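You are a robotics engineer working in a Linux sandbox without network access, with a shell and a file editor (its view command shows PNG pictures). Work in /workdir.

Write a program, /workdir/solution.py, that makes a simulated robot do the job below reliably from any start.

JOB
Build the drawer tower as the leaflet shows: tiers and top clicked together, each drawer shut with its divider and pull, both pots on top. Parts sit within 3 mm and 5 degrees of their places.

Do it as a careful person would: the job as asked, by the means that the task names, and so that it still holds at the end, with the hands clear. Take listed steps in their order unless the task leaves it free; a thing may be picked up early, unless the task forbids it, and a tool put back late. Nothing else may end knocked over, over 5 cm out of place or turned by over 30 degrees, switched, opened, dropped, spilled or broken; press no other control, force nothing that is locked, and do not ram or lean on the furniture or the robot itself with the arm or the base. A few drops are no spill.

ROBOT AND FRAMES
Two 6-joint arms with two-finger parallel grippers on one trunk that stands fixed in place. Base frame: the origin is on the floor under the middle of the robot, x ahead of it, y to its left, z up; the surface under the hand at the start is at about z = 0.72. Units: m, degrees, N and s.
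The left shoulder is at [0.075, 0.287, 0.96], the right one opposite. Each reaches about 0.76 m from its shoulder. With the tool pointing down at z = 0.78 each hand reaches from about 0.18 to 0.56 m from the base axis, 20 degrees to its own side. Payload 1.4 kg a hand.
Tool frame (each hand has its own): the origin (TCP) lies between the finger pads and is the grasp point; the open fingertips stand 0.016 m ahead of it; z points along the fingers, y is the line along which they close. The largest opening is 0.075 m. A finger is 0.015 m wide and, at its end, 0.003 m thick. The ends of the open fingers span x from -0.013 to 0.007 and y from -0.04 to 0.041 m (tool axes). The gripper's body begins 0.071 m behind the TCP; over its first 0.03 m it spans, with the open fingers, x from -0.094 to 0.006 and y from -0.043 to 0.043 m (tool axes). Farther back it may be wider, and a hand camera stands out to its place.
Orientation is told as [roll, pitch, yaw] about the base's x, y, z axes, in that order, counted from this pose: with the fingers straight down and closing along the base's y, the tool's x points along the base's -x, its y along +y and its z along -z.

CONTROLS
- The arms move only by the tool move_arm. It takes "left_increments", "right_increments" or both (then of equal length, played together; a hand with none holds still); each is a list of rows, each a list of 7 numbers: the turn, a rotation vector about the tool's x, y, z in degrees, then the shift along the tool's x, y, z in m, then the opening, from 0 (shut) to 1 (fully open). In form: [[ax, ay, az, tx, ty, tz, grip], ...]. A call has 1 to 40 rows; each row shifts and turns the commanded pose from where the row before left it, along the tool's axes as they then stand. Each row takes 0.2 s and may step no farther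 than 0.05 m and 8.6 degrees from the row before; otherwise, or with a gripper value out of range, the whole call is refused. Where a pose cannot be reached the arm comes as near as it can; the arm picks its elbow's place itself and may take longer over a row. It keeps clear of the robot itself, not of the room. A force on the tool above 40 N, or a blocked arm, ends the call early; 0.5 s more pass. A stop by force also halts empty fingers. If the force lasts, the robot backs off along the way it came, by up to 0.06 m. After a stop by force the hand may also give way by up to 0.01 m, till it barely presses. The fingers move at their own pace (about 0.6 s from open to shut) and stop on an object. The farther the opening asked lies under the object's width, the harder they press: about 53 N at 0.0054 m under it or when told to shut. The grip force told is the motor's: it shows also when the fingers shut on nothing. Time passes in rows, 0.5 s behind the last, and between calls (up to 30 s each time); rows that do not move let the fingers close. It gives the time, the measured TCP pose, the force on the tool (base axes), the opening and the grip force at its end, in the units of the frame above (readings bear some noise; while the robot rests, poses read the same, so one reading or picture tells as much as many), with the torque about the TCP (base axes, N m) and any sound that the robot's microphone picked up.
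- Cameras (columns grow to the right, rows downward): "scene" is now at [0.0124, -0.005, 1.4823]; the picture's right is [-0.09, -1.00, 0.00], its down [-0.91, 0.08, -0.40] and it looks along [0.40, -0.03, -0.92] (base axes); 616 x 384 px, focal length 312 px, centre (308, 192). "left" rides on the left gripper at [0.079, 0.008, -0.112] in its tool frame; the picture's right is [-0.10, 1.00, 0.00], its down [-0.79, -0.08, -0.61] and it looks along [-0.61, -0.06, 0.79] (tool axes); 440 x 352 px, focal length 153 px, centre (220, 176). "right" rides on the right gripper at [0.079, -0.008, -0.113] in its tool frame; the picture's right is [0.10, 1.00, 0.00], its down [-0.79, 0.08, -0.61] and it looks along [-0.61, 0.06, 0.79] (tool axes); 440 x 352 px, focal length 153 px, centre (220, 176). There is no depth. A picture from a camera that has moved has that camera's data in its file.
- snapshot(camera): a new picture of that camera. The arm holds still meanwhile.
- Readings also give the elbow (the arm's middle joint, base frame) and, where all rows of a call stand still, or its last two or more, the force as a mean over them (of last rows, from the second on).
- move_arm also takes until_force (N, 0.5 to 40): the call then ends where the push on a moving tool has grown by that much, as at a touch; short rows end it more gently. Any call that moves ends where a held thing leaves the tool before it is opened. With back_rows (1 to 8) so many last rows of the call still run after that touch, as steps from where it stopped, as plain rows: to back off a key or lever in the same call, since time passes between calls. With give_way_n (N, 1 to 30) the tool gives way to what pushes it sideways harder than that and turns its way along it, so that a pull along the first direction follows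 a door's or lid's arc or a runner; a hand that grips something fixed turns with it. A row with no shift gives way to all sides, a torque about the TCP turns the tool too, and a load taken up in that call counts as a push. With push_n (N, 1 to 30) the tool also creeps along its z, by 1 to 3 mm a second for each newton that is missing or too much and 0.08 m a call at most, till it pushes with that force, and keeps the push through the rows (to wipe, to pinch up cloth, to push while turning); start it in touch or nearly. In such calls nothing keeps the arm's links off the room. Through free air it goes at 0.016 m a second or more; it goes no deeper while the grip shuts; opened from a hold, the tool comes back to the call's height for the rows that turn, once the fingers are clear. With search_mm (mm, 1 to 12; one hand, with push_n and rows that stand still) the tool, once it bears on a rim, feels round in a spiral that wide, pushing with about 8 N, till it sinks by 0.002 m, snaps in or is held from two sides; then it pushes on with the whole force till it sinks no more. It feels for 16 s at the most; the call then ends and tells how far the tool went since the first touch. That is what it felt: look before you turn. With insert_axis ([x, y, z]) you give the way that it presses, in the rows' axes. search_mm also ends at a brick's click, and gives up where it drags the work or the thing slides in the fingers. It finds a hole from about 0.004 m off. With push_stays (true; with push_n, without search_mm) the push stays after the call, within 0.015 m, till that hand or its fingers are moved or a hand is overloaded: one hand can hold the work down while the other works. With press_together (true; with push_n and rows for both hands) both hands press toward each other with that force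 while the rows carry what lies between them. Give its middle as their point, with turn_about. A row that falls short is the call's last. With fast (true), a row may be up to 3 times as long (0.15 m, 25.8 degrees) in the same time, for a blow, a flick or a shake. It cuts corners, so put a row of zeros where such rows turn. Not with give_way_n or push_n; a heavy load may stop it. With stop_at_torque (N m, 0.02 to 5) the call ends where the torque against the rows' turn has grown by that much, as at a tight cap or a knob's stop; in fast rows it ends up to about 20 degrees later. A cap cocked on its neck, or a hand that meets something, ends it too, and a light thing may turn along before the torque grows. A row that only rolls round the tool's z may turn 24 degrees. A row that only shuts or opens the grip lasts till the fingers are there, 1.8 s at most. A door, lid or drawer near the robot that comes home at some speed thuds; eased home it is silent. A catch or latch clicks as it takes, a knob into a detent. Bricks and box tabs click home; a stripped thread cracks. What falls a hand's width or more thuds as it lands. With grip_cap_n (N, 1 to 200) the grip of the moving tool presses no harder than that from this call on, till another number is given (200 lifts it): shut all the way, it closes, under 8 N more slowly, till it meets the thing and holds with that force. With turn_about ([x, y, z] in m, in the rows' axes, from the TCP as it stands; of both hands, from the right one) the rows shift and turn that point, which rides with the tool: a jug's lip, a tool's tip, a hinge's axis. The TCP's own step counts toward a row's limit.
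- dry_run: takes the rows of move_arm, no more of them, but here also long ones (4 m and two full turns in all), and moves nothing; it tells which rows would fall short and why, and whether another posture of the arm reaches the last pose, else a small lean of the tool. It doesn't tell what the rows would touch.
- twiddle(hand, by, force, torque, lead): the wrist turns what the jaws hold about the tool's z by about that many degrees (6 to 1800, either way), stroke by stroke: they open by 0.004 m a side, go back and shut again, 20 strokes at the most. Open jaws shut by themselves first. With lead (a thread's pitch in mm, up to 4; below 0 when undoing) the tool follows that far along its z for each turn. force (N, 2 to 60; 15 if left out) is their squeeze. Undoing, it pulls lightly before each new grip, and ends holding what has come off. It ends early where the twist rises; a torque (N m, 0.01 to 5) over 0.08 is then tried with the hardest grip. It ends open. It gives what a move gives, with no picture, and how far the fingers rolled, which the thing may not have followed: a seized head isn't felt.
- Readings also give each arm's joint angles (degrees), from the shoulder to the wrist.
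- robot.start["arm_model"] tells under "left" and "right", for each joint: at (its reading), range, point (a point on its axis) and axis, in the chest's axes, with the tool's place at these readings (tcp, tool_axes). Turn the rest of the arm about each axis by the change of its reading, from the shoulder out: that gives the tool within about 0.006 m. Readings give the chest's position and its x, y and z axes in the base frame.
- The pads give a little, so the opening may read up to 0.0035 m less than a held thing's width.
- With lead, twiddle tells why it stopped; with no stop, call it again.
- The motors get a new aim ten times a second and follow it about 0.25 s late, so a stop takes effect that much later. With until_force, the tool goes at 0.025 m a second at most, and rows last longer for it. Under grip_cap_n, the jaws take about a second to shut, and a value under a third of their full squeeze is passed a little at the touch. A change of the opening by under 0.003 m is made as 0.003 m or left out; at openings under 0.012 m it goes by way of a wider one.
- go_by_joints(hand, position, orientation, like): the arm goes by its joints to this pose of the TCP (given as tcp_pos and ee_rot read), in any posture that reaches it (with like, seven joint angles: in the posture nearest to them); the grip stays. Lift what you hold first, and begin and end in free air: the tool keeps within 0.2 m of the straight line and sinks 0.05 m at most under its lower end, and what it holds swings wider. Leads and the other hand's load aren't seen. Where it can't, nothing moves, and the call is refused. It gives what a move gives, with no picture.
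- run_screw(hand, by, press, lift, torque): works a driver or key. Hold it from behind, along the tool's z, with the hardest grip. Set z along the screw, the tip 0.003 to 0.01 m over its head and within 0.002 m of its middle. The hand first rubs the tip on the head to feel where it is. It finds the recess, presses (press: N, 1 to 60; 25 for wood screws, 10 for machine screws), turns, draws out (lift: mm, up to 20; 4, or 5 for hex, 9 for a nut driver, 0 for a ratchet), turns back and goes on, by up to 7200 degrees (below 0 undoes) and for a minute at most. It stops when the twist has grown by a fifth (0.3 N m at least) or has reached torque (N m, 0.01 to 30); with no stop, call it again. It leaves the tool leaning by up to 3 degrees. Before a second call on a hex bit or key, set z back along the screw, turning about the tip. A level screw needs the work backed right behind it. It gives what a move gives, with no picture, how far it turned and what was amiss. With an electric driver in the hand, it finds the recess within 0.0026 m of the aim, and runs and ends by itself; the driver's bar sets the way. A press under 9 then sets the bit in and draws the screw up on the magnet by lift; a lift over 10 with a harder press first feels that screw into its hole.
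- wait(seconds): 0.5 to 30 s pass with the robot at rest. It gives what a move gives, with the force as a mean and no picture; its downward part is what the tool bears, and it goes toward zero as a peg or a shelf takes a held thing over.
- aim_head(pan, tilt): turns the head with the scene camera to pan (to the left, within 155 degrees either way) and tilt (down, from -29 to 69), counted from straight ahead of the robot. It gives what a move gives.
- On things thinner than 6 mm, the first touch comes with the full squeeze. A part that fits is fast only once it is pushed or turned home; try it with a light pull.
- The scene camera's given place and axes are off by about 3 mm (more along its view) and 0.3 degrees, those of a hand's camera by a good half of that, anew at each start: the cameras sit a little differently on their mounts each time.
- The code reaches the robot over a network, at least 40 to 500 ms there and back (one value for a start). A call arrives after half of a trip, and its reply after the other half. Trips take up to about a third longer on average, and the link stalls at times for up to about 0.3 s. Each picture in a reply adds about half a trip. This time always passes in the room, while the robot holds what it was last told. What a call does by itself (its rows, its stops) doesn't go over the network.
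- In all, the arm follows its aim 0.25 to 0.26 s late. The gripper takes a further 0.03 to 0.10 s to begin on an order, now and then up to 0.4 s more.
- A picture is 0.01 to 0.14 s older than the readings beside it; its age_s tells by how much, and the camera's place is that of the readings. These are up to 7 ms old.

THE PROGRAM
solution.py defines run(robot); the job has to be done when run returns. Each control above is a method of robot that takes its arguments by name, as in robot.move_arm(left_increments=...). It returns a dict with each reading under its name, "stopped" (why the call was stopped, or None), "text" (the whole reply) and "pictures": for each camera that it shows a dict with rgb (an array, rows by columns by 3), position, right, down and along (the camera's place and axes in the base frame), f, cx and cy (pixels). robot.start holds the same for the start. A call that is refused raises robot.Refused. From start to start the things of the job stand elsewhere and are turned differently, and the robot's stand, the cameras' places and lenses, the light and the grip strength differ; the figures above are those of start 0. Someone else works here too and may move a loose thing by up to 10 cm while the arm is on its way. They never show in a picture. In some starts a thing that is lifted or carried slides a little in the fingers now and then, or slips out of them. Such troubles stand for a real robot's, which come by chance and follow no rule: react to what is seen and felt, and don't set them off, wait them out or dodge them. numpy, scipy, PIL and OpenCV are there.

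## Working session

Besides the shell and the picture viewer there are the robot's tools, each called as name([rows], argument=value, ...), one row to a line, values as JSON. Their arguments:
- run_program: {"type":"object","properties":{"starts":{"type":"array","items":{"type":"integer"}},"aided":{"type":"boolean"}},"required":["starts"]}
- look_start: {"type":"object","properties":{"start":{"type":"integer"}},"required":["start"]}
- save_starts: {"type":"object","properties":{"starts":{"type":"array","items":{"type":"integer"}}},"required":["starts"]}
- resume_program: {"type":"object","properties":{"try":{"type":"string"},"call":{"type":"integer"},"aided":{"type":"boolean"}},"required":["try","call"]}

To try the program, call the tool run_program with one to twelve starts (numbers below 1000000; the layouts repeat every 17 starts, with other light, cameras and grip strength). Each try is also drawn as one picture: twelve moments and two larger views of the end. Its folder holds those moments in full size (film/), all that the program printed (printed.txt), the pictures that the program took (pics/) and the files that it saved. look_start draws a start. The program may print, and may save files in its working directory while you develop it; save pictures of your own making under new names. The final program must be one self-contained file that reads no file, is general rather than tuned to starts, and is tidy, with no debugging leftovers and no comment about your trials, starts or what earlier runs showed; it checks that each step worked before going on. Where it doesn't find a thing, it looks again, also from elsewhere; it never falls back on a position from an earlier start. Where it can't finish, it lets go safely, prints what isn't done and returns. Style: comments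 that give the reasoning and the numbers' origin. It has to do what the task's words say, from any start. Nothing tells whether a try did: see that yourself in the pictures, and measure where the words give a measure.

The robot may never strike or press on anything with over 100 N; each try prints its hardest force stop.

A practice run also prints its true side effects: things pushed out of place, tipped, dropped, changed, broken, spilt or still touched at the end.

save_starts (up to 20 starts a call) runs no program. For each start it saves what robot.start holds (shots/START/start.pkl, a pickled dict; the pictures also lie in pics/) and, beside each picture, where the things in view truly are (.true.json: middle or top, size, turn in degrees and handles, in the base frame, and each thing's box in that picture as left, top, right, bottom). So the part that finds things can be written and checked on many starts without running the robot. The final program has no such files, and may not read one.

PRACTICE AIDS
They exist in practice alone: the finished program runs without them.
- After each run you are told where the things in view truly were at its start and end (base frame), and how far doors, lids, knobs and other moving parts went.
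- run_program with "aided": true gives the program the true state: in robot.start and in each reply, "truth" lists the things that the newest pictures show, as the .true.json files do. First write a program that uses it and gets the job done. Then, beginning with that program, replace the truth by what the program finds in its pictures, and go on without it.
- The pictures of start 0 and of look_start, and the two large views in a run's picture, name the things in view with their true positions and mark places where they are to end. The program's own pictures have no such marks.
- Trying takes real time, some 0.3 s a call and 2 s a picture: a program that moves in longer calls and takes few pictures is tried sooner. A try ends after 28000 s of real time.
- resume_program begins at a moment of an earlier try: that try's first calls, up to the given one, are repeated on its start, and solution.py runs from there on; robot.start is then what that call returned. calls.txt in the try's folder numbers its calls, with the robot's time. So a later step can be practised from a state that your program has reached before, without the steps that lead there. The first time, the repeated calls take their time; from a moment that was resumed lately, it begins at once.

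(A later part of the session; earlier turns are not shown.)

```bash
cd /workdir && cat src/50_bench.py
```

```text
# ---------------------------------------------------------------------------------------------
# The bench: what stands where.
# ---------------------------------------------------------------------------------------------

BOARD_TOP = 0.726  # the table's 0.72 and the board's 6 mm
BOARD_HALF = np.array([0.175, 0.45])
FAIR_SCORE, FAIR_SUPPORT = 0.42, 0.62  # below these, a search or a fit has not met the thing itself
GOOD_SUPPORT = 0.7
PAD_PLANE = pose(axes=turn((np.pi / 2, 0, 0)))


def standing(mm, degrees):
    """The deviations of something that stands flat."""
    return spread((mm, mm, 0.1), (0.05, 0.05, degrees))


def evidence_of(sets):
    return sum(edges.evidence() for edges in sets.values())


class Bench:
    def __init__(self, robot):
        self.robot, self.belief = robot, Belief()
        self.arms = [Arm(robot, self.belief, side) for side in ('left', 'right')]
        self.head = Frame(self.belief, camera_pose(robot.start['pictures']['scene']), spread((3, 3, 4), 0.3))
        self.tiers = [Thing(self.belief, colour + ' tier', TIER, colour) for colour in ('purple', 'pink', 'teal')]
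        self.drawers = [Thing(self.belief, 'drawer', DRAWER, 'grey') for _ in self.tiers]
        self.pulls = [Thing(self.belief, 'pull', PULL, 'yellow') for _ in self.tiers]
        self.dividers = [Thing(self.belief, 'divider', DIVIDER, 'blue') for _ in self.tiers]
        self.tray = Thing(self.belief, 'top tray', TRAY, 'purple')
        self.pot = Thing(self.belief, 'clip pot', POT, 'green')
        self.cup = Thing(self.belief, 'pen cup', CUP, 'orange')
        self.things = [*self.tiers, self.tray, *self.drawers, self.pot, self.cup, *self.dividers, *self.pulls]
        self.belief.set(self.belief.values)
        self.board, self.fixed, self.light = None, [(PLATE, np.eye(4), None)], {}

    def loose(self):
        return [thing for thing in self.things if thing.found and not thing.carrier and not thing.built]

    def obstacles(self, besides=()):
        return [thing.solid for thing in self.things if thing.found and thing not in besides] + self.fixed

    def solids_besides(self, things):
        return self.obstacles(things) + [solid for arm in self.arms for solid in arm.solids()]

    def view(self, picture, frame):
        """Until the board is found, the middle of the arms' reach is taken to be mostly board."""
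        view = View(picture, frame)
        pixels = np.mgrid[4:view.rgb.shape[1]:8, 4:view.rgb.shape[0]:8].reshape(2, -1).T
        points = view.on_level(pixels, BOARD_TOP)
        if self.board is None:
            pixels = pixels[(np.abs(points[:, :2] - (0.42, 0)) < (0.11, 0.35)).all(1)]
        else:
            pixels = pixels[self.off_board(points) < -0.01]
        free = view.first_hits(pixels, self.solids_besides(()))[1] < 0
        self.light[frame] = view.light_on(pixels[free]) or self.light.get(frame, (np.float32(0), 50))
        view.sort_colours(*self.light[frame])
        return view

    def overview(self):
        return self.view(self.robot.snapshot(camera='scene')['pictures']['scene'], self.head)

    def close_view(self, arm):
        return self.view(arm.picture(), arm.camera)

    @staticmethod
    def plan_view(view, colour, z):
        """A grid of 4 mm cells over the table at height z, and the share of a colour in each."""
        x, y = np.meshgrid(np.arange(0.08, 0.80, 4 * MM), np.arange(-0.72, 0.72, 4 * MM), indexing='ij')
        points = np.dstack([x, y, np.full_like(x, z)])
        pixels = view.project(points)
        return points, lookup(view.share[colour], pixels) * view.inside(pixels, 0)

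    def find_board(self, view):
        """Its far edge and its ends are always in sight; the near edge may lie under the plate."""
        points, share = self.plan_view(view, 'board', BOARD_TOP)
        mask = cv2.morphologyEx((share > 0.5).astype(np.uint8), cv2.MORPH_OPEN, np.ones((3, 3)))
        _, labels, stats, _ = cv2.connectedComponentsWithStats(cv2.morphologyEx(mask, cv2.MORPH_CLOSE, np.ones((5, 5))))
        ahead = np.bincount(labels[np.abs(points[..., 1]) < 0.3], minlength=len(stats))
        cells = points[labels == 1 + ahead[1:].argmax()][:, :2]
        angle = np.radians((cv2.minAreaRect(cells.astype(np.float32))[2] + 45) % 90 - 45)
        R = turn((0, 0, angle))[:2, :2]
        low, high = np.percentile(cells @ R, (0.3, 99.7), axis=0)
        self.board = upright(*(R @ (high[0] - BOARD_HALF[0], (low[1] + high[1]) / 2)), BOARD_TOP, angle)
        self.fixed.append((LEAFLET, self.board, None))

    def off_board(self, points):
        return (np.abs(carry(inverse(self.board), points)[..., :2]) - BOARD_HALF).max(-1)

    def seeds(self, view, thing, beyond):
        """Spots, up to so far beyond the board, under blobs of the thing's colour that nothing else explains."""
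        shape = thing.shape
        points, share = self.plan_view(view, thing.colour, BOARD_TOP + shape.middle[2])
        outside = self.off_board(points)
        share[outside > -0.005] *= 1 - share[(outside > 0.01) & (outside < 0.08)].mean() ** 0.5  # the table may have that colour
        size = max(3, int(0.7 * (shape.high - shape.low)[:2].min() / (4 * MM)) | 1)
        level = cv2.blur(share.astype(np.float32), (size, size))
        chosen = (level > 0.3) & (outside < beyond)
        points, level = points[chosen], level[chosen]
        if len(points):
            solids = self.obstacles([thing])
            depth, owner, _ = view.first_hits(view.project(points), solids)
            explained = np.array([solid is LEAFLET or colour == thing.colour for solid, _, colour in solids] + [False])
            level[explained[owner] & (depth < np.linalg.norm(points - view.eye, axis=1) + 0.03)] = 0
        spots = []
        while len(points) and level.max() > 0 and len(spots) < 8:
            spots.append(points[level.argmax()])
            level[np.linalg.norm(points - spots[-1], axis=1) < 0.6 * shape.radius + 0.012] = 0
        return spots

    def match(self, view, thing, spot, radius):
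        """The best score and pose of the thing standing near a spot, turned any way."""
        T = upright(*spot[:2], BOARD_TOP)
        stand_in = SimpleNamespace(shape=thing.shape, colour=thing.colour, pose=T)
        step = np.clip(3 * view.pixel_size(T[:3, 3]) / thing.shape.radius, 3 * DEG, 12 * DEG)
        turns = np.linspace(0, thing.shape.period, int(thing.shape.period / step) + 1, endpoint=False)
        score, guess = search(view, [stand_in], self.solids_besides([thing]), T, radius, turns)[0]
        return score, guess @ T

    def adopt(self, view, thing, T, whole):
        """Fits the thing from pose T, and from the same turned half round, since most parts look much
        alike that way. Keeps the better one if the picture bears out that share of the whole thing."""
        before, results = self.belief.snapshot(), []
        for half_turns in range(2 if thing.shape.period > np.pi else 1):
            thing.put(T @ upright(0, 0, 0, half_turns * np.pi), standing(5, 6 if thing.shape.period > DEG else 0.1))
            edges = fit(view, [thing], self.solids_besides).get(thing)
            if edges and min(edges.support(), edges.inner_support()) > FAIR_SUPPORT and edges.border.sum() > 8 \
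                    and edges.hits().sum() > whole * len(Edges(view, thing, thing.pose, [])):
                results.append((edges.evidence(), self.belief.snapshot()))
            self.belief.restore(before)
        if results:
            self.belief.restore(max(results, key=lambda result: result[0])[1])
            thing.found = True
        return bool(results)

    def survey(self, view, things, beyond=0.02):
        """Looks for these things anywhere in a picture. Returns those that it met."""
        met = []
        for colour in dict.fromkeys(thing.colour for thing in things):
            wanted = [thing for thing in things if thing.colour == colour]
            kinds = {thing.shape: thing for thing in wanted}.values()
            matches = [(*self.match(view, kind, spot, 0.4 * kind.shape.radius + 0.008), kind.shape)
                       for kind in kinds for spot in self.seeds(view, kind, beyond)]
            for score, T, shape in sorted(matches, key=lambda match: -match[0]):
                thing = next((thing for thing in wanted if thing.shape is shape and thing not in met), None)
                if thing and score > FAIR_SCORE and view.inside(view.project(T[:3, 3]), 25) and not self.taken(thing, T) \
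                        and self.adopt(view, thing, T, 0.65):
                    met.append(thing)
        return met

    def taken(self, thing, T):
        """Whether a part of the same colour is known to stand in that very place."""
        return any(np.linalg.norm((other.pose - T)[:3, 3]) < 0.45 * (thing.shape.radius + other.shape.radius)
                   for other in self.things if other.found and other is not thing and other.colour == thing.colour)

    def align(self, view, things):
        """Fits things that are uncertain as one body. Returns the Edges of those that the picture bears out."""
        lead, guesses, sets = things[0], {}, {}
        # A held part can only slide between the pads, a standing one only on the board.
        pivot = lead.carrier.pose @ PAD_PLANE if isinstance(lead.carrier, Hand) else lead.pose
        doubt = lead.doubt(view.frame)
        shift, twist, pixel = doubt[:3].max(), np.linalg.norm(doubt[3:] * pivot[:3, 2]), view.pixel_size(pivot[:3, 3])
        if shift + twist * lead.shape.radius > 1.5 * pixel:
            steps = min(int(3 * twist * lead.shape.radius / (2 * pixel)), 10)
            turns = np.linspace(-3, 3, 2 * steps + 1) * twist * (steps > 0)
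            guesses = {lead: search(view, things[:3], self.solids_besides(things[:3]), pivot, 3.5 * shift + pixel, turns)[0][1]}
        before = self.belief.snapshot()
        while things:
            sets = fit(view, things, self.solids_besides, guesses, (4, 3, 2, 1.5, 1) if guesses else (3, 2, 1.5, 1))
            weak = sorted((edges.support(), i) for i, edges in enumerate(map(sets.get, things)) if edges)
            if not weak or weak[0][0] > GOOD_SUPPORT:
                return sets
            self.belief.restore(before)
            things = things[:weak[0][1]] + things[weak[0][1] + 1:]
        return {}

    def track(self, view, things):
        """Like align; but unless they fit very well, also tries whether they have slipped or been pushed,
        or whether the arm stands farther from its model than it mostly does."""
        before = self.belief.snapshot()
        sets = self.align(view, things)
        if sets and all(edges.hits().mean() > 0.8 for edges in sets.values()):
            return sets
        unmoved, body = self.belief.snapshot(), things[0].body()
        self.belief.restore(before)
        if isinstance(body.carrier, Hand):
            across = np.abs(body.local[1, :3])
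            body.loosen(spread((3, 3, 5), 5) * np.r_[1 - across, across])
        else:
            body.loosen(standing(5, 3))
            if view.frame.carrier:
                view.frame.carrier.unsettle()
        shifted = self.align(view, things)
        if evidence_of(shifted) > 1.15 * evidence_of(sets) + 5:
            return shifted
        self.belief.restore(unmoved)
        return sets

    def observe(self, view, wanted=(), besides=()):
        """Fits the big parts near by, which tell where the camera is, and then the wanted things.
        Returns the Edges of those that the picture bears out."""
        def in_sight(thing):
            middle = carry(thing.pose, thing.shape.middle)
            return view.inside(view.project(middle), 0) and 0 < view.local(middle)[2] and view.pixel_size(middle) < 3.5 * MM

        bodies = {}
        for thing in wanted:
            bodies.setdefault(thing.body(), []).append(thing)
        marks = [thing for thing in self.marks() if in_sight(thing) and thing.body() not in [*bodies, *besides]]
        marks.sort(key=lambda thing: np.linalg.norm(thing.pose[:3, 3] - view.eye))
        sets = self.align(view, marks[:4]) if marks else {}
        for things in bodies.values():
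            sets.update(self.track(view, things))
        return sets

    def marks(self):
        """The big parts that stand still and are not covered up, the highest first."""
        covered = [thing.carrier for thing in (*self.tiers, self.tray) if thing.carrier]
        marks = [thing for thing in (*self.tiers, self.tray) if thing.found and (thing.built or not thing.carrier)]
        marks += [thing for thing in self.drawers if thing.found and (thing.built or not thing.carrier) and thing.carrier not in covered]
        return sorted(marks, key=lambda thing: -thing.pose[2, 3] - 0.02 * (thing.shape is not DRAWER))

    def tower(self):
        return [thing for thing in self.marks() if thing.built]

    def moved_things(self, view):
        """The loose parts in whose place the picture shows bare board."""
        moved_away = []
        for thing in self.loose():
            pixels = view.project(carry(thing.pose, (thing.shape.outline + thing.shape.middle / 5) / 1.2))
            owner = view.first_hits(pixels, [thing.solid] + self.solids_besides([thing]))[1]
            shown = pixels[(owner == 0) & view.inside(pixels)]
            if len(shown) > 0.5 * len(pixels) and lookup(view.share['board'], shown).mean() > 0.55:
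                moved_away.append(thing)
        return moved_away
```

```bash
cd /workdir && cat src/60_planner.py
```

```text
# ---------------------------------------------------------------------------------------------
# Planning: grasps, free places and routes.
# ---------------------------------------------------------------------------------------------

TIP = 0.016  # from the TCP to the fingertips
X, Y, Z = np.eye(3)
SIGHT = unit(np.array([-0.079, 0, 0.112]))  # from a hand's camera to its TCP
LEANS = np.radians([0, 15, -15, 30, -30, 42, -42])
FINGER_SKIN = {side: FINGERS[side].skin(5 * MM) for side in (-1, 1)}
BODY_SKIN = np.vstack([PALM.skin(20 * MM), STALK.skin(15 * MM)])
WAYS_UP = sorted(itertools.product([0 * Z, *circle(0.025, 0, 8), *circle(0.06, 0, 8), *circle(0.12, 0, 8)], np.radians([0, 12, 24, 36])),
                 key=lambda way: np.linalg.norm(way[0]) + 0.15 * way[1])

Grasp = namedtuple('Grasp', 'pose width opening cost')  # the tool's pose is told in the part's frame
Move = namedtuple('Move', 'arm grasp goal skew')


def gripper_skin(opening):
    return np.vstack([FINGER_SKIN[side] + Y * side * opening / 2 for side in (-1, 1)] + [BODY_SKIN])


def pinches(shape, top, along, width, depth, spots=(0,), leans=LEANS, gaps=(8,), cost=0.0):
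    """Grasps from above (sizes in mm) of a wall that runs through the point top. The tool may lean
    only within the wall's plane, or the pads would not lie flat."""
    grasps = []
    for spot, lean, gap, x in itertools.product(spots, leans, gaps, (along, -along)):
        R = turn(lean * np.cross(x, Z)) @ np.c_[x, np.cross(x, Z), -Z]
        tool = pose((top + spot * along - (depth - 6 * np.sin(abs(lean))) * Z) * MM - TIP * R[:, 2], R)
        opening = (width + 2 * gap) * MM
        nearly_shut = np.vstack([carry(tool, gripper_skin((width + 2) * MM)) + error * MM * along for error in (-2, 2)])
        if shape.distance(carry(tool, gripper_skin(opening))).min() > 1.9 * MM and shape.distance(nearly_shut).min() > 0.5 * MM:
            shallow = max(0, 0.57 + (R @ SIGHT)[2]) / 0.2  # a camera that hangs low sees a seat edge on
            penalty = cost + (lean / (35 * DEG)) ** 2 + shallow ** 2 + (max(gaps) - gap) / 4
            grasps.append(Grasp(tool, width * MM, opening, penalty))
    return grasps


def skewed(grasp, angle):
    """A grasp with the pads tipped against the part's faces; the squeeze then tips the part with them."""
    return grasp._replace(pose=grasp.pose @ turned_about(0.6 * TIP * Z, angle * X),
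                          opening=min(grasp.opening + 0.015 * abs(angle), FULL_OPENING))


def all_grasps():
    sides = (-1, 1)
    grasps = {
        TIER: [g for s in sides for g in pinches(TIER, (s * 47.5, 0, 44), Y, 9, 25, (-12, 5, 22), gaps=(8, 5))]
        + pinches(TIER, (0, 59.75, 44), X, 4.5, 22, (-10, 10), gaps=(8, 5), cost=0.5),
        TRAY: [g for s in sides for g in pinches(TRAY, (s * 50.5, 0, 21), Y, 3, 10, (s * 8, s * 24), gaps=(7, 5))
               + pinches(TRAY, (0, s * 60.5, 21), X, 3, 10, (s * 16, s * 24), gaps=(7, 5), cost=0.3)],
        DRAWER: pinches(DRAWER, (0, -57.9, 35), X, 3, 11, (-19, 19), gaps=(7, 5))
        + pinches(DRAWER, (0, -57.9, 35), X, 3, 20, (-22, 22), gaps=(7, 5))
        + pinches(DRAWER, (0, 57.9, 35), X, 3, 20, (-8, 8), gaps=(7, 5))
        + [g for s in sides for g in pinches(DRAWER, (s * 40.9, 0, 35), Y, 3, 16, (-10, -24, 32), gaps=(7, 5))],
        PULL: pinches(PULL, (0, 0, 19), X, 24, 15, gaps=(7, 5)) + pinches(PULL, (0, -8.5, 19), Y, 16, 15, gaps=(7, 5))
        + pinches(PULL, (0, 7, 19), Y, 30, 15, gaps=(7, 5)),
        DIVIDER: pinches(DIVIDER, (0, 0, 30), X, 3, 13, (-8, 0, 8), gaps=(7,)),
        POT: [g for along in (X, Y) for g in pinches(POT, (0, 0, 34), along, 40, 18, gaps=(8, 5))],
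        CUP: [g for angle in np.arange(0, 180, 22.5) * DEG
              for g in pinches(CUP, (0, 0, 60), turn(angle * Z) @ X, 44, 24, gaps=(8, 5))],
    }
    return grasps


def clearance(points, obstacles, enough=0.03):
    """The least distance of some points from the obstacles and the board, if it is less than enough."""
    least = min(enough, points[:, 2].min() - BOARD_TOP)
    for solid, T, _ in obstacles:
        local = carry(inverse(T), points)
        local = local[((local > solid.low - enough) & (local < solid.high + enough)).all(1)]
        if len(local):
            least = min(least, solid.distance(local).min())
    return least


def posture_cost(arm, tools):
    """Inf out of reach; grows near the joints' limits and the trunk, as the elbow straightens (at 14
    degrees), and near postures that have just led to a setback."""
    angles, margin = arm.hand.solve(tools)
    room, elbow = arm.hand.trunk_room(angles), angles[:, 2]
    cost = (np.maximum([1.8 - margin / (10 * DEG), 1.5 - room / 0.012, 2.75 - elbow / (20 * DEG)], 0) ** 2).sum(0)
    cost += sum(1.5 * np.exp(-((angles - other) ** 2).sum(1) / (30 * DEG) ** 2) for other in arm.shunned)
    return np.where((margin > 5 * DEG) & (room > 1 * MM) & (elbow > 27 * DEG), cost, np.inf)


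def rising(height):
    """The stages of a way straight up. A stage is a motion, in base axes, away from where a part stands."""
    return [pose(Z * height * share) for share in (0, 1 / 3, 2 / 3, 1)]


PLAIN_LIFT = rising(0.04)


def grasp_costs(arm, poses, grasps, stages):
    """For each pose of a part and each grasp: the cost of the worst stage."""
    tools = (np.asarray(poses)[:, None] @ np.array([grasp.pose for grasp in grasps])).reshape(-1, 4, 4)
    costs = np.full(len(tools), np.inf)
    wrists = tools[:, :3, 3] - 0.2 * tools[:, :3, 2]
    near = np.flatnonzero(np.linalg.norm(wrists - arm.chain.points[0], axis=1) < 0.6)
    costs[near] = 0
    for stage in stages:
        if len(near):
            costs[near] = np.maximum(costs[near], posture_cost(arm, stage @ tools[near]))
            near = near[np.isfinite(costs[near])]
    return costs.reshape(len(poses), -1) + [grasp.cost / 2 for grasp in grasps]


class Planner:
    def __init__(self, bench):
        self.bench, self.grasps = bench, all_grasps()

    def crowding(self, thing, T, grasp, stages):
        """Inf if the gripper would touch something at any stage; else a small cost. It may be open
        at all stages but those that tilt the part."""
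        points = [carry(stage @ T @ grasp.pose, gripper_skin(opening)) for stage in stages
                  for opening in (grasp.width, grasp.opening) if opening == grasp.width or tilt_of(stage) < DEG]
        room = clearance(np.vstack(points), self.bench.obstacles([thing]))
        return max(0.0, 1 - room / (6 * MM)) if room > 1.5 * MM else np.inf

    def holds(self, thing, T, grasps, stages):
        """The costs of all the ways to hold a part at pose T, by (arm, index of the grasp)."""
        crowding = functools.cache(lambda index: self.crowding(thing, T, grasps[index], stages))
        costs = {(arm, index): cost + crowding(index) for arm in self.bench.arms
                 for index, cost in enumerate(grasp_costs(arm, [T], grasps, stages)[0]) if np.isfinite(cost)}
        return {way: cost for way, cost in costs.items() if np.isfinite(cost)}

    def room_map(self, besides, reserved=()):
        """Returns a function that tells how far points on the board are from all that stands there."""
        corner, cell = np.array([0.0, -0.8]), 4 * MM
        free = np.ones((200, 400), np.uint8)
        for solid, T, _ in [*self.bench.obstacles(besides), *reserved]:
            if solid is not PLATE:
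                outline = (carry(T, np.vstack(solid.lumps))[:, :2] - corner) / cell
                cv2.fillConvexPoly(free, cv2.convexHull(outline[:, ::-1].round().astype(np.int32)), 0)
        room = cv2.distanceTransform(free, cv2.DIST_L2, 5) * cell
        return lambda points: lookup(room, (points[..., 1::-1] - corner[::-1]) / cell)

    def free_poses(self, thing, reserved=(), pitch=0.025):
        """Poses on the board where the part would stand clear of everything, with a cost for tight ones."""
        shape, board = thing.shape, self.bench.board
        half = (shape.high - shape.low)[:2] / 2
        footprint = np.array([(x, y, 0) for x in np.linspace(-1, 1, 7) for y in np.linspace(-1, 1, 7)]) * np.r_[half, 0]
        spots = itertools.product(*(np.arange(-size, size, pitch) for size in BOARD_HALF))
        turns = np.arange(0, shape.period - 1e-6, 22.5 * DEG)
        poses = np.array([board @ upright(x, y, 0) for x, y in spots])[:, None] @ [upright(0, 0, 0, a) for a in turns]
        poses = poses.reshape(-1, 4, 4)
        points = footprint @ poses[:, :3, :3].swapaxes(1, 2) + poses[:, None, :3, 3]
        room = self.room_map([thing], reserved)(points).min(1)
        # It may overhang a little, but not stand where the plate hides it.
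        good = (room > 0.012) & (self.bench.off_board(points).max(1) < 0.25 * half.min()) & (poses[:, 0, 3] > 0.235)
        return poses[good], np.maximum(1 - room[good] / 0.03, 0)

    def grasps_of(self, thing):
        """If the part is held, the grasp as it now is comes first."""
        held = [arm.grasp._replace(pose=inverse(thing.local)) for arm in self.bench.arms if arm.held is thing]
        return held + self.grasps[thing.shape]

    def ways_to_take(self, thing):
        """The costs of the ways to get hold of a part, and the least skew that allows any."""
        for arm in self.bench.arms:
            if arm.held is thing:
                return {(arm, 0): 0.0}, 0.0
        for skew in np.radians([0, 14, -14, 24, -24, 33, -33]):
            grasps = [skewed(grasp, skew) for grasp in self.grasps[thing.shape]]
            ways = self.holds(thing, thing.pose, grasps, rising(thing.shape.high[2] * 0.5 + 0.02))
            if ways:
                return ways, skew
        return {}, 0.0

    def in_the_way(self, thing):
        """A loose neighbour without which the part could be taken, or None."""
        def distance(other):
            return np.linalg.norm((other.pose - thing.pose)[:3, 3]) - other.shape.radius

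        for other in sorted(self.bench.loose(), key=distance):
            if other is not thing and other.shape is not DIVIDER and distance(other) < 0.2 and self.ways_to_take(other)[0]:
                other.found = False
                ways, other.found = self.ways_to_take(thing)[0], True
                if ways:
                    return other
        return None

    def plan(self, thing, goals, reserved=()):
        """The next move toward one of the goals, each a pose with its stages: straight there, or else to
        a free place where a better grasp can be had. Without goals, just to a free place."""
        grasps = self.grasps_of(thing)
        starts, skew = self.ways_to_take(thing)
        ends = {}
        for goal, stages in goals:
            for (arm, index), cost in self.holds(thing, goal, grasps, stages).items():
                if cost < ends.get((arm, index), (np.inf,))[0]:
                    ends[arm, index] = cost, goal
        best = min(((starts[way] + 2 * cost, Move(way[0], grasps[way[1]], goal, skew))
                    for way, (cost, goal) in ends.items() if way in starts), key=lambda o: o[0], default=(np.inf, None))
        detour = 20 if thing.shape is DIVIDER else 3  # out of its holder, a divider only just stands
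        least = detour + 2 * min((cost for cost, _ in ends.values()), default=0)
        if not starts or (goals and not ends) or best[0] < least + min(starts.values()):
            return best[1]

        poses, costs = self.free_poses(thing, reserved)
        if not len(poses):
            return best[1]
        costs = costs + 2 * np.linalg.norm(poses[:, :3, 3] - thing.pose[:3, 3], axis=1)
        nearest = np.min([np.linalg.norm(poses[:, :2, 3] - arm.chain.points[0, :2], axis=1) for arm in self.bench.arms], 0)
        costs += 10 * np.maximum(nearest - 0.38, 0)
        chosen = np.random.default_rng(0).permutation(len(poses))[:500]
        poses, costs = poses[chosen], costs[chosen]

        def leg(ways):
            ways = sorted(ways, key=ways.get)[:14]
            return ways, np.hstack([grasp_costs(arm, poses, [grasps[index]], PLAIN_LIFT[::3]) for arm, index in ways])

        first, down = leg(starts)
        down += [starts[way] for way in first]
        second, up = leg({way: cost for way, (cost, _) in ends.items()}) if goals else ([], np.zeros((len(poses), 1)))
        up += [2 * ends[way][0] for way in second] or 0
        totals = detour + costs + down.min(1) + up.min(1)
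        for i in np.argsort(totals)[:40]:
            if totals[i] >= best[0]:
                break
            arm, index = first[down[i].argmin()]
            total = totals[i] + self.crowding(thing, poses[i], grasps[index], PLAIN_LIFT)
            if goals:
                total += self.crowding(thing, poses[i], grasps[second[up[i].argmin()][1]], PLAIN_LIFT)
            if total < best[0]:
                best = total, Move(arm, grasps[index], poses[i], skew)
        return best[1]

    def route(self, arm, goal):
        """Angles from where the arm is to the goal's angles, rising no higher than it must; or None."""
        points = gripper_skin(arm.reading('gripper_width'))
        if arm.held:
            points = np.vstack([points, carry(arm.held.local, arm.held.shape.outline)])
        riders = [thing for thing in self.bench.things if thing.rides_on(arm.hand)]
        obstacles = self.bench.obstacles(riders)
        for other in self.bench.arms:
            obstacles = obstacles + (other.solids() if other is not arm else [])
        ends = np.array([arm.hand.angles, goal])
        tools = arm.hand.poses(ends)
        room = np.array([clearance(carry(T, points), obstacles) for T in tools])
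        trunk_room = arm.hand.trunk_room(ends)

        def clear(a, b, widening):
            """Next to its ends a route can't have more room than they have; from there it widens to 2 cm."""
            steps = np.linspace(a, b, int(np.abs(b - a).max() / (2 * DEG)) + 2)
            for T, gap in zip(arm.hand.poses(steps), arm.hand.trunk_room(steps)):
                gained = widening * distances(tools, T) - 2 * MM
                if gap < min(0.012, *(trunk_room + gained)) or clearance(carry(T, points), obstacles) < min(0.02, *(room + gained)):
                    return False
            return True

        @functools.cache
        def way_up(k, height, widening):
            """Straight up from an end if that can be; else aslant, or leaning to reach farther."""
            T = lifted(tools[k], max(0, height - tools[k][2, 3]))
            across = np.cross(unit(np.r_[T[:2, 3] - arm.chain.points[0, :2], 0]), Z)
            angles, margin = arm.hand.solve([moved(T, np.r_[shift, lean * across]) for shift, lean in WAYS_UP], ends[k])
            return next((up for up in angles[(margin > 2 * DEG) & (angles[:, 2] > 24 * DEG)][:20]
                         if clear(ends[k], up, widening)), None)

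        # Loose parts may have been moved, so all but short ways lead over the tallest of them.
        low = min(T[2, 3] for T in tools)
        if np.linalg.norm((tools[0] - tools[1])[:2, 3]) > 0.04:
            low = max(low, *(T[2, 3] - carry(T, points)[:, 2].min() + BOARD_TOP + CUP.high[2] + 0.02 for T in tools))
        middle = arm.hand.solve([pose((0.32, arm.chain.points[0, 1] * 0.7, 0.99), FINGERS_DOWN)])[0][0]
        for widening, via, height in itertools.product((0.1, 0), ([], [middle]), np.arange(low, max(1.03, low + 0.01), 0.03)):
            path = [way_up(0, height, widening), *via, way_up(1, height, widening)]
            if all(angles is not None for angles in path) and all(clear(a, b, widening) for a, b in zip(path, path[1:])):
                path = [ends[0], *path, goal]
                return [b for a, b in zip(path, path[1:]) if np.abs(b - a).max() > 1e-3] or [goal]
        return None

    def viewpoints(self, arm, target, distance=0.2):
        """Angles, the easiest first, from which the hand's camera sees a point well from above."""
        sight = unit(turn(14 * DEG * Y) @ arm.mount[:3, 2])  # a little beyond the fingertips
        tools = []
        for yaw, lean, pitch in itertools.product(np.arange(0, 360, 30) * DEG, (0, 20 * DEG), (0, 20 * DEG, 35 * DEG)):
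            outward = unit(np.r_[target[:2] - arm.chain.points[0, :2], 0])
            R = turn(pitch * np.cross(outward, Z)) @ turn(yaw * Z) @ FINGERS_DOWN @ turn(lean * Y)
            tools.append(pose(target - R @ (sight * distance + arm.mount[:3, 3]), R))
        tools = np.array(tools)
        costs = posture_cost(arm, tools) + 3 * (1 + tools[:, 2, :3] @ sight)
        points, obstacles = gripper_skin(arm.opening), self.bench.obstacles()
        order = [i for i in np.argsort(costs) if np.isfinite(costs[i]) and clearance(carry(tools[i], points), obstacles) > 0.02]
        return [(costs[i], angles) for i, angles in zip(order, arm.hand.solve(tools[order])[0])] if order else []
```

```bash
cd /workdir && cat src/70_handling.py
```

```text
# ---------------------------------------------------------------------------------------------
# Handling: looking, taking and putting down.
# ---------------------------------------------------------------------------------------------

class Setback(Exception):
    """A step did not go as planned; it is taken up again from what is then seen."""


def above(thing, tool, gap):
    """The tool's pose, lifted until the fingertips are that far above the part."""
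    top = carry(thing.pose, thing.shape.outline)[:, 2].max()
    return lifted(tool, top + gap - carry(tool, TIP * Z)[2])


class Handling:
    def __init__(self, robot):
        self.bench = Bench(robot)
        self.planner = Planner(self.bench)
        self.parked = set()

    def travel(self, arm, angles, opening=None):
        """Only one arm is over the board at a time."""
        for other in self.bench.arms:
            if other is not arm:
                self.park(other)
        self.parked.discard(arm)
        arm.bound_for = angles
        self.go(arm, angles, opening)

    def go(self, arm, angles, opening=None):
        """Where the robot stops short of its own trunk, nothing has been touched, and another way is tried."""
        for _ in range(3):
            arm.regain_step()
            path, barred = self.planner.route(arm, angles), len(arm.hand.barred)
            if path is None:
                raise Setback('there is no free way')
            arm.opening = arm.opening if opening is None else opening
            arrived = arm.follow(path)
            self.check_grip(arm)
            if arrived:
                return
            if len(arm.hand.barred) == barred:
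                break
        raise Setback('the arm was stopped on its way')

    def travel_to(self, arm, tool, opening=None):
        angles, margin = arm.hand.solve([tool])
        if margin[0] < 0:
            raise Setback('out of reach')
        self.travel(arm, angles[0], opening)

    def park(self, arm):
        """Beside the board and high up, where the arm hides nothing from the head's camera."""
        if arm not in self.parked:
            place = pose((0.25, np.copysign(0.42, arm.chain.points[0, 1]), 1.0), FINGERS_DOWN)
            self.go(arm, arm.hand.solve([place])[0][0])
            self.parked.add(arm)

    def park_both(self):
        for arm in sorted(self.bench.arms, key=lambda arm: -arm.hand.pose[2, 3]):
            self.park(arm)

    def slide(self, arm, *tools, **options):
        path = arm.line(*tools)
        arrived = path is not None and arm.follow(path, **options)
        self.check_grip(arm)
        if not arrived:
            raise Setback('a straight move fell short')

    def settle(self, arm, tool, within, tries=3):
        """Each move ends about 0.6 mm off by chance, and more after a long one, so correct and read again."""
        for _ in range(tries):
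            miss = motion_to(tool, arm.hand.pose)
            if np.linalg.norm(miss[:3]) + 0.03 * np.linalg.norm(miss[3:]) < within:
                break
            self.slide(arm, tool)

    def press(self, arm, angles, force):
        """Presses straight down at the fingertips, which touch at these angles."""
        tip = carry(arm.hand.poses(angles), TIP * Z)
        if not arm.follow([angles], pace=0.008, free=False, extra=[arm.give(angles, force, tip)]):
            raise Setback('the press was stopped')
        arm.in_step &= force < 24  # from about 28 N on, the robot shifts its commanded pose without a word

    def look(self, arm, wanted=()):
        return self.bench.observe(self.bench.close_view(arm), wanted)

    def views_of(self, target, count, distance=0.2):
        """Takes a hand's camera to unlike places from which it sees a point; yields the arm each time."""
        options = [(cost, arm, angles) for arm in self.bench.arms if not arm.held
                   for cost, angles in self.planner.viewpoints(arm, target, distance)]
        return self.visit(options, count)

    def visit(self, options, count):
        visited = []
        while options and len(visited) < count:
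            costs = [cost + 0.5 * (arm in self.parked) - 1.5 * min((np.linalg.norm(angles - other) for other in visited), default=0)
                     for cost, arm, angles in options]
            _, arm, angles = options.pop(int(np.argmin(costs)))
            visited.append(angles)
            self.travel(arm, angles)
            yield arm

    def take_stock(self):
        bench = self.bench
        self.park_both()
        if bench.board is None:
            view = bench.overview()
            bench.find_board(view)
            bench.survey(view, bench.things)
        for arm in bench.arms:
            self.calibrate(arm)
        self.find_missing()
        bench.fixed += [(HOLDER, divider.pose, 'wood') for divider in bench.dividers if divider.found]

    def calibrate(self, arm):
        """Pictures of the big parts from unlike postures tell how the arm's readings are off."""
        marks = self.bench.marks()
        marks.sort(key=lambda thing: np.linalg.norm(thing.pose[:2, 3] - (0.4, arm.chain.points[0, 1] / 2)))
        options = [(cost, arm, angles) for mark in marks[:4]
                   for cost, angles in self.planner.viewpoints(arm, mark.pose[:3, 3], 0.26)]
        good = 0
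        for _ in self.visit(options, 6):
            good += bool(self.look(arm))
            if good == 3:
                break

    def find_missing(self):
        """Looks for the parts whose place is not known: with the head's camera, then with the hands'."""
        bench = self.bench

        def missing():
            return [thing for thing in bench.things if not thing.found]

        if missing():
            self.park_both()
            bench.survey(bench.overview(), missing(), 0.12)
        for x, y in itertools.product((-0.11, 0.09), (-0.3, -0.1, 0.1, 0.3)):
            for arm in self.views_of(carry(bench.board, np.array([x, y, 0])), 1, 0.28) if missing() else ():
                view = bench.close_view(arm)
                bench.observe(view)
                bench.survey(view, missing(), 0.12)

    def check_stock(self):
        for thing in self.bench.moved_things(self.bench.overview()):
            thing.forget()
        self.find_missing()

    def examine(self, arm, thing):
        """Finds a standing part anew in a picture from close by."""
        bench = self.bench
        view = bench.close_view(arm)
        if thing.examined and thing in bench.observe(view, [thing]):
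            return True
        if not thing.examined:
            bench.observe(view, besides=[thing])
        score, T = bench.match(view, thing, thing.pose[:3, 3], 0.012)
        thing.examined = (score > 0.7 * FAIR_SCORE and bench.adopt(view, thing, T, 0.3)) or bool(bench.survey(view, [thing], 0.12))
        return thing.examined

    def inspect(self, thing):
        if not any(self.examine(arm, thing) for arm in self.views_of(carry(thing.pose, thing.shape.middle), 2)):
            thing.forget()
            raise Setback(f'the {thing.name} is not in its place')

    def take(self, thing, choose):
        """Picks a standing part up, by the move that choose() gives (if any) once the part has been seen closely."""
        if isinstance(thing.carrier, Hand):
            return choose()
        if thing.shape is PULL and not thing.examined:  # too small for the head's camera to tell its turn
            self.inspect(thing)
        for _ in range(4):
            move = choose()
            if move is None:
                return None
            arm, approach, believed = move.arm, skewed(move.grasp, move.skew), thing.pose
            self.travel_to(arm, above(thing, thing.pose @ approach.pose, 0.02), approach.opening)
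            if not self.examine(arm, thing):
                self.inspect(thing)
                continue
            thing.turn_nearest_to(believed)
            if np.abs(motion_to(thing.pose, believed) / spread(8, 8)).max() < 1:
                self.grasp(arm, thing, move.grasp, move.skew)
                return move
        raise Setback(f'the {thing.name} was elsewhere each time')

    def grasp(self, arm, thing, grasp, skew):
        """Takes the part and lifts it a little."""
        approach = skewed(grasp, skew)
        tool = thing.pose @ approach.pose
        self.slide(arm, above(thing, tool, 0.005), tool)
        self.settle(arm, tool, 1.5 * MM)
        error = motion_to(inverse(arm.hand.pose) @ thing.pose @ approach.pose, np.eye(4))
        if skew:  # a hard grip would jam the part against the board or in its holder
            arm.grip(0.0, grip_cap_n=6)
            arm.follow(arm.line(lifted(tool, 0.015)) or [], pace=0.005, free=False)
        if not -4.5 * MM < arm.grip(0.0, grip_cap_n=200) - grasp.width < 2 * MM or arm.reading('gripper_width') < 1 * MM:
            arm.grip(approach.opening)
            thing.loosen(standing(4, 4))
            raise Setback(f'the fingers missed the {thing.name}')
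        # The pads square the part up and centre it; within their plane it stays as it stood.
        across = np.abs(grasp.pose[:3, 1])
        thing.put(arm.hand.pose @ moved(np.eye(4), error * (1, 0, 1, 0, 1, 0)) @ inverse(grasp.pose),
                  spread(0.6, 0.6) + spread(4, 4) * np.r_[1 - across, across] * abs(skew), arm.hand,
                  remembered=np.r_[1 - across, across])
        arm.held, arm.grasp = thing, grasp
        self.slide(arm, lifted(tool, 0.03))

    def release(self, arm):
        arm.grip(arm.grasp.opening)
        arm.held = None

    def watch(self, arm, others=()):
        """Looks at the held part, and at other things. Returns those that the picture bears out."""
        seen = self.look(arm, [arm.held, *others])
        self.check_grip(arm)
        return seen

    def check_grip(self, arm):
        thing = arm.held
        if thing and arm.reading('gripper_width') < arm.grasp.width / 3:
            arm.held = None
            thing.forget()
            raise Setback(f'the {thing.name} has slipped out')

    def back_off(self, arm):
        """Straight up out of whatever the hand has got into, as far as the arm reaches."""
        if arm.hand.pose[2, 3] < 0.96:
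            lines = (arm.line(lifted(arm.hand.pose, height)) for height in (0.06, 0.04, 0.025, 0.012))
            arm.follow(next((line for line in lines if line), []), pace=0.015)
        arm.regain_step()

    def put_down(self, arm, goal):
        thing = arm.held
        self.travel_to(arm, lifted(goal, 0.025) @ inverse(thing.local))
        self.watch(arm)
        tool = goal @ inverse(thing.local)
        self.slide(arm, lifted(tool, 0.006))
        self.slide(arm, lifted(tool, -0.002), free=False)
        T = thing.pose
        self.release(arm)
        thing.put(upright(*T[:2, 3], BOARD_TOP, yaw_of(T)), standing(1.5, 1.5), remembered=(1, 1, 0, 0, 0, 1))
        self.slide(arm, above(thing, arm.hand.pose, 0.02))
        if not self.examine(arm, thing):
            self.inspect(thing)
```

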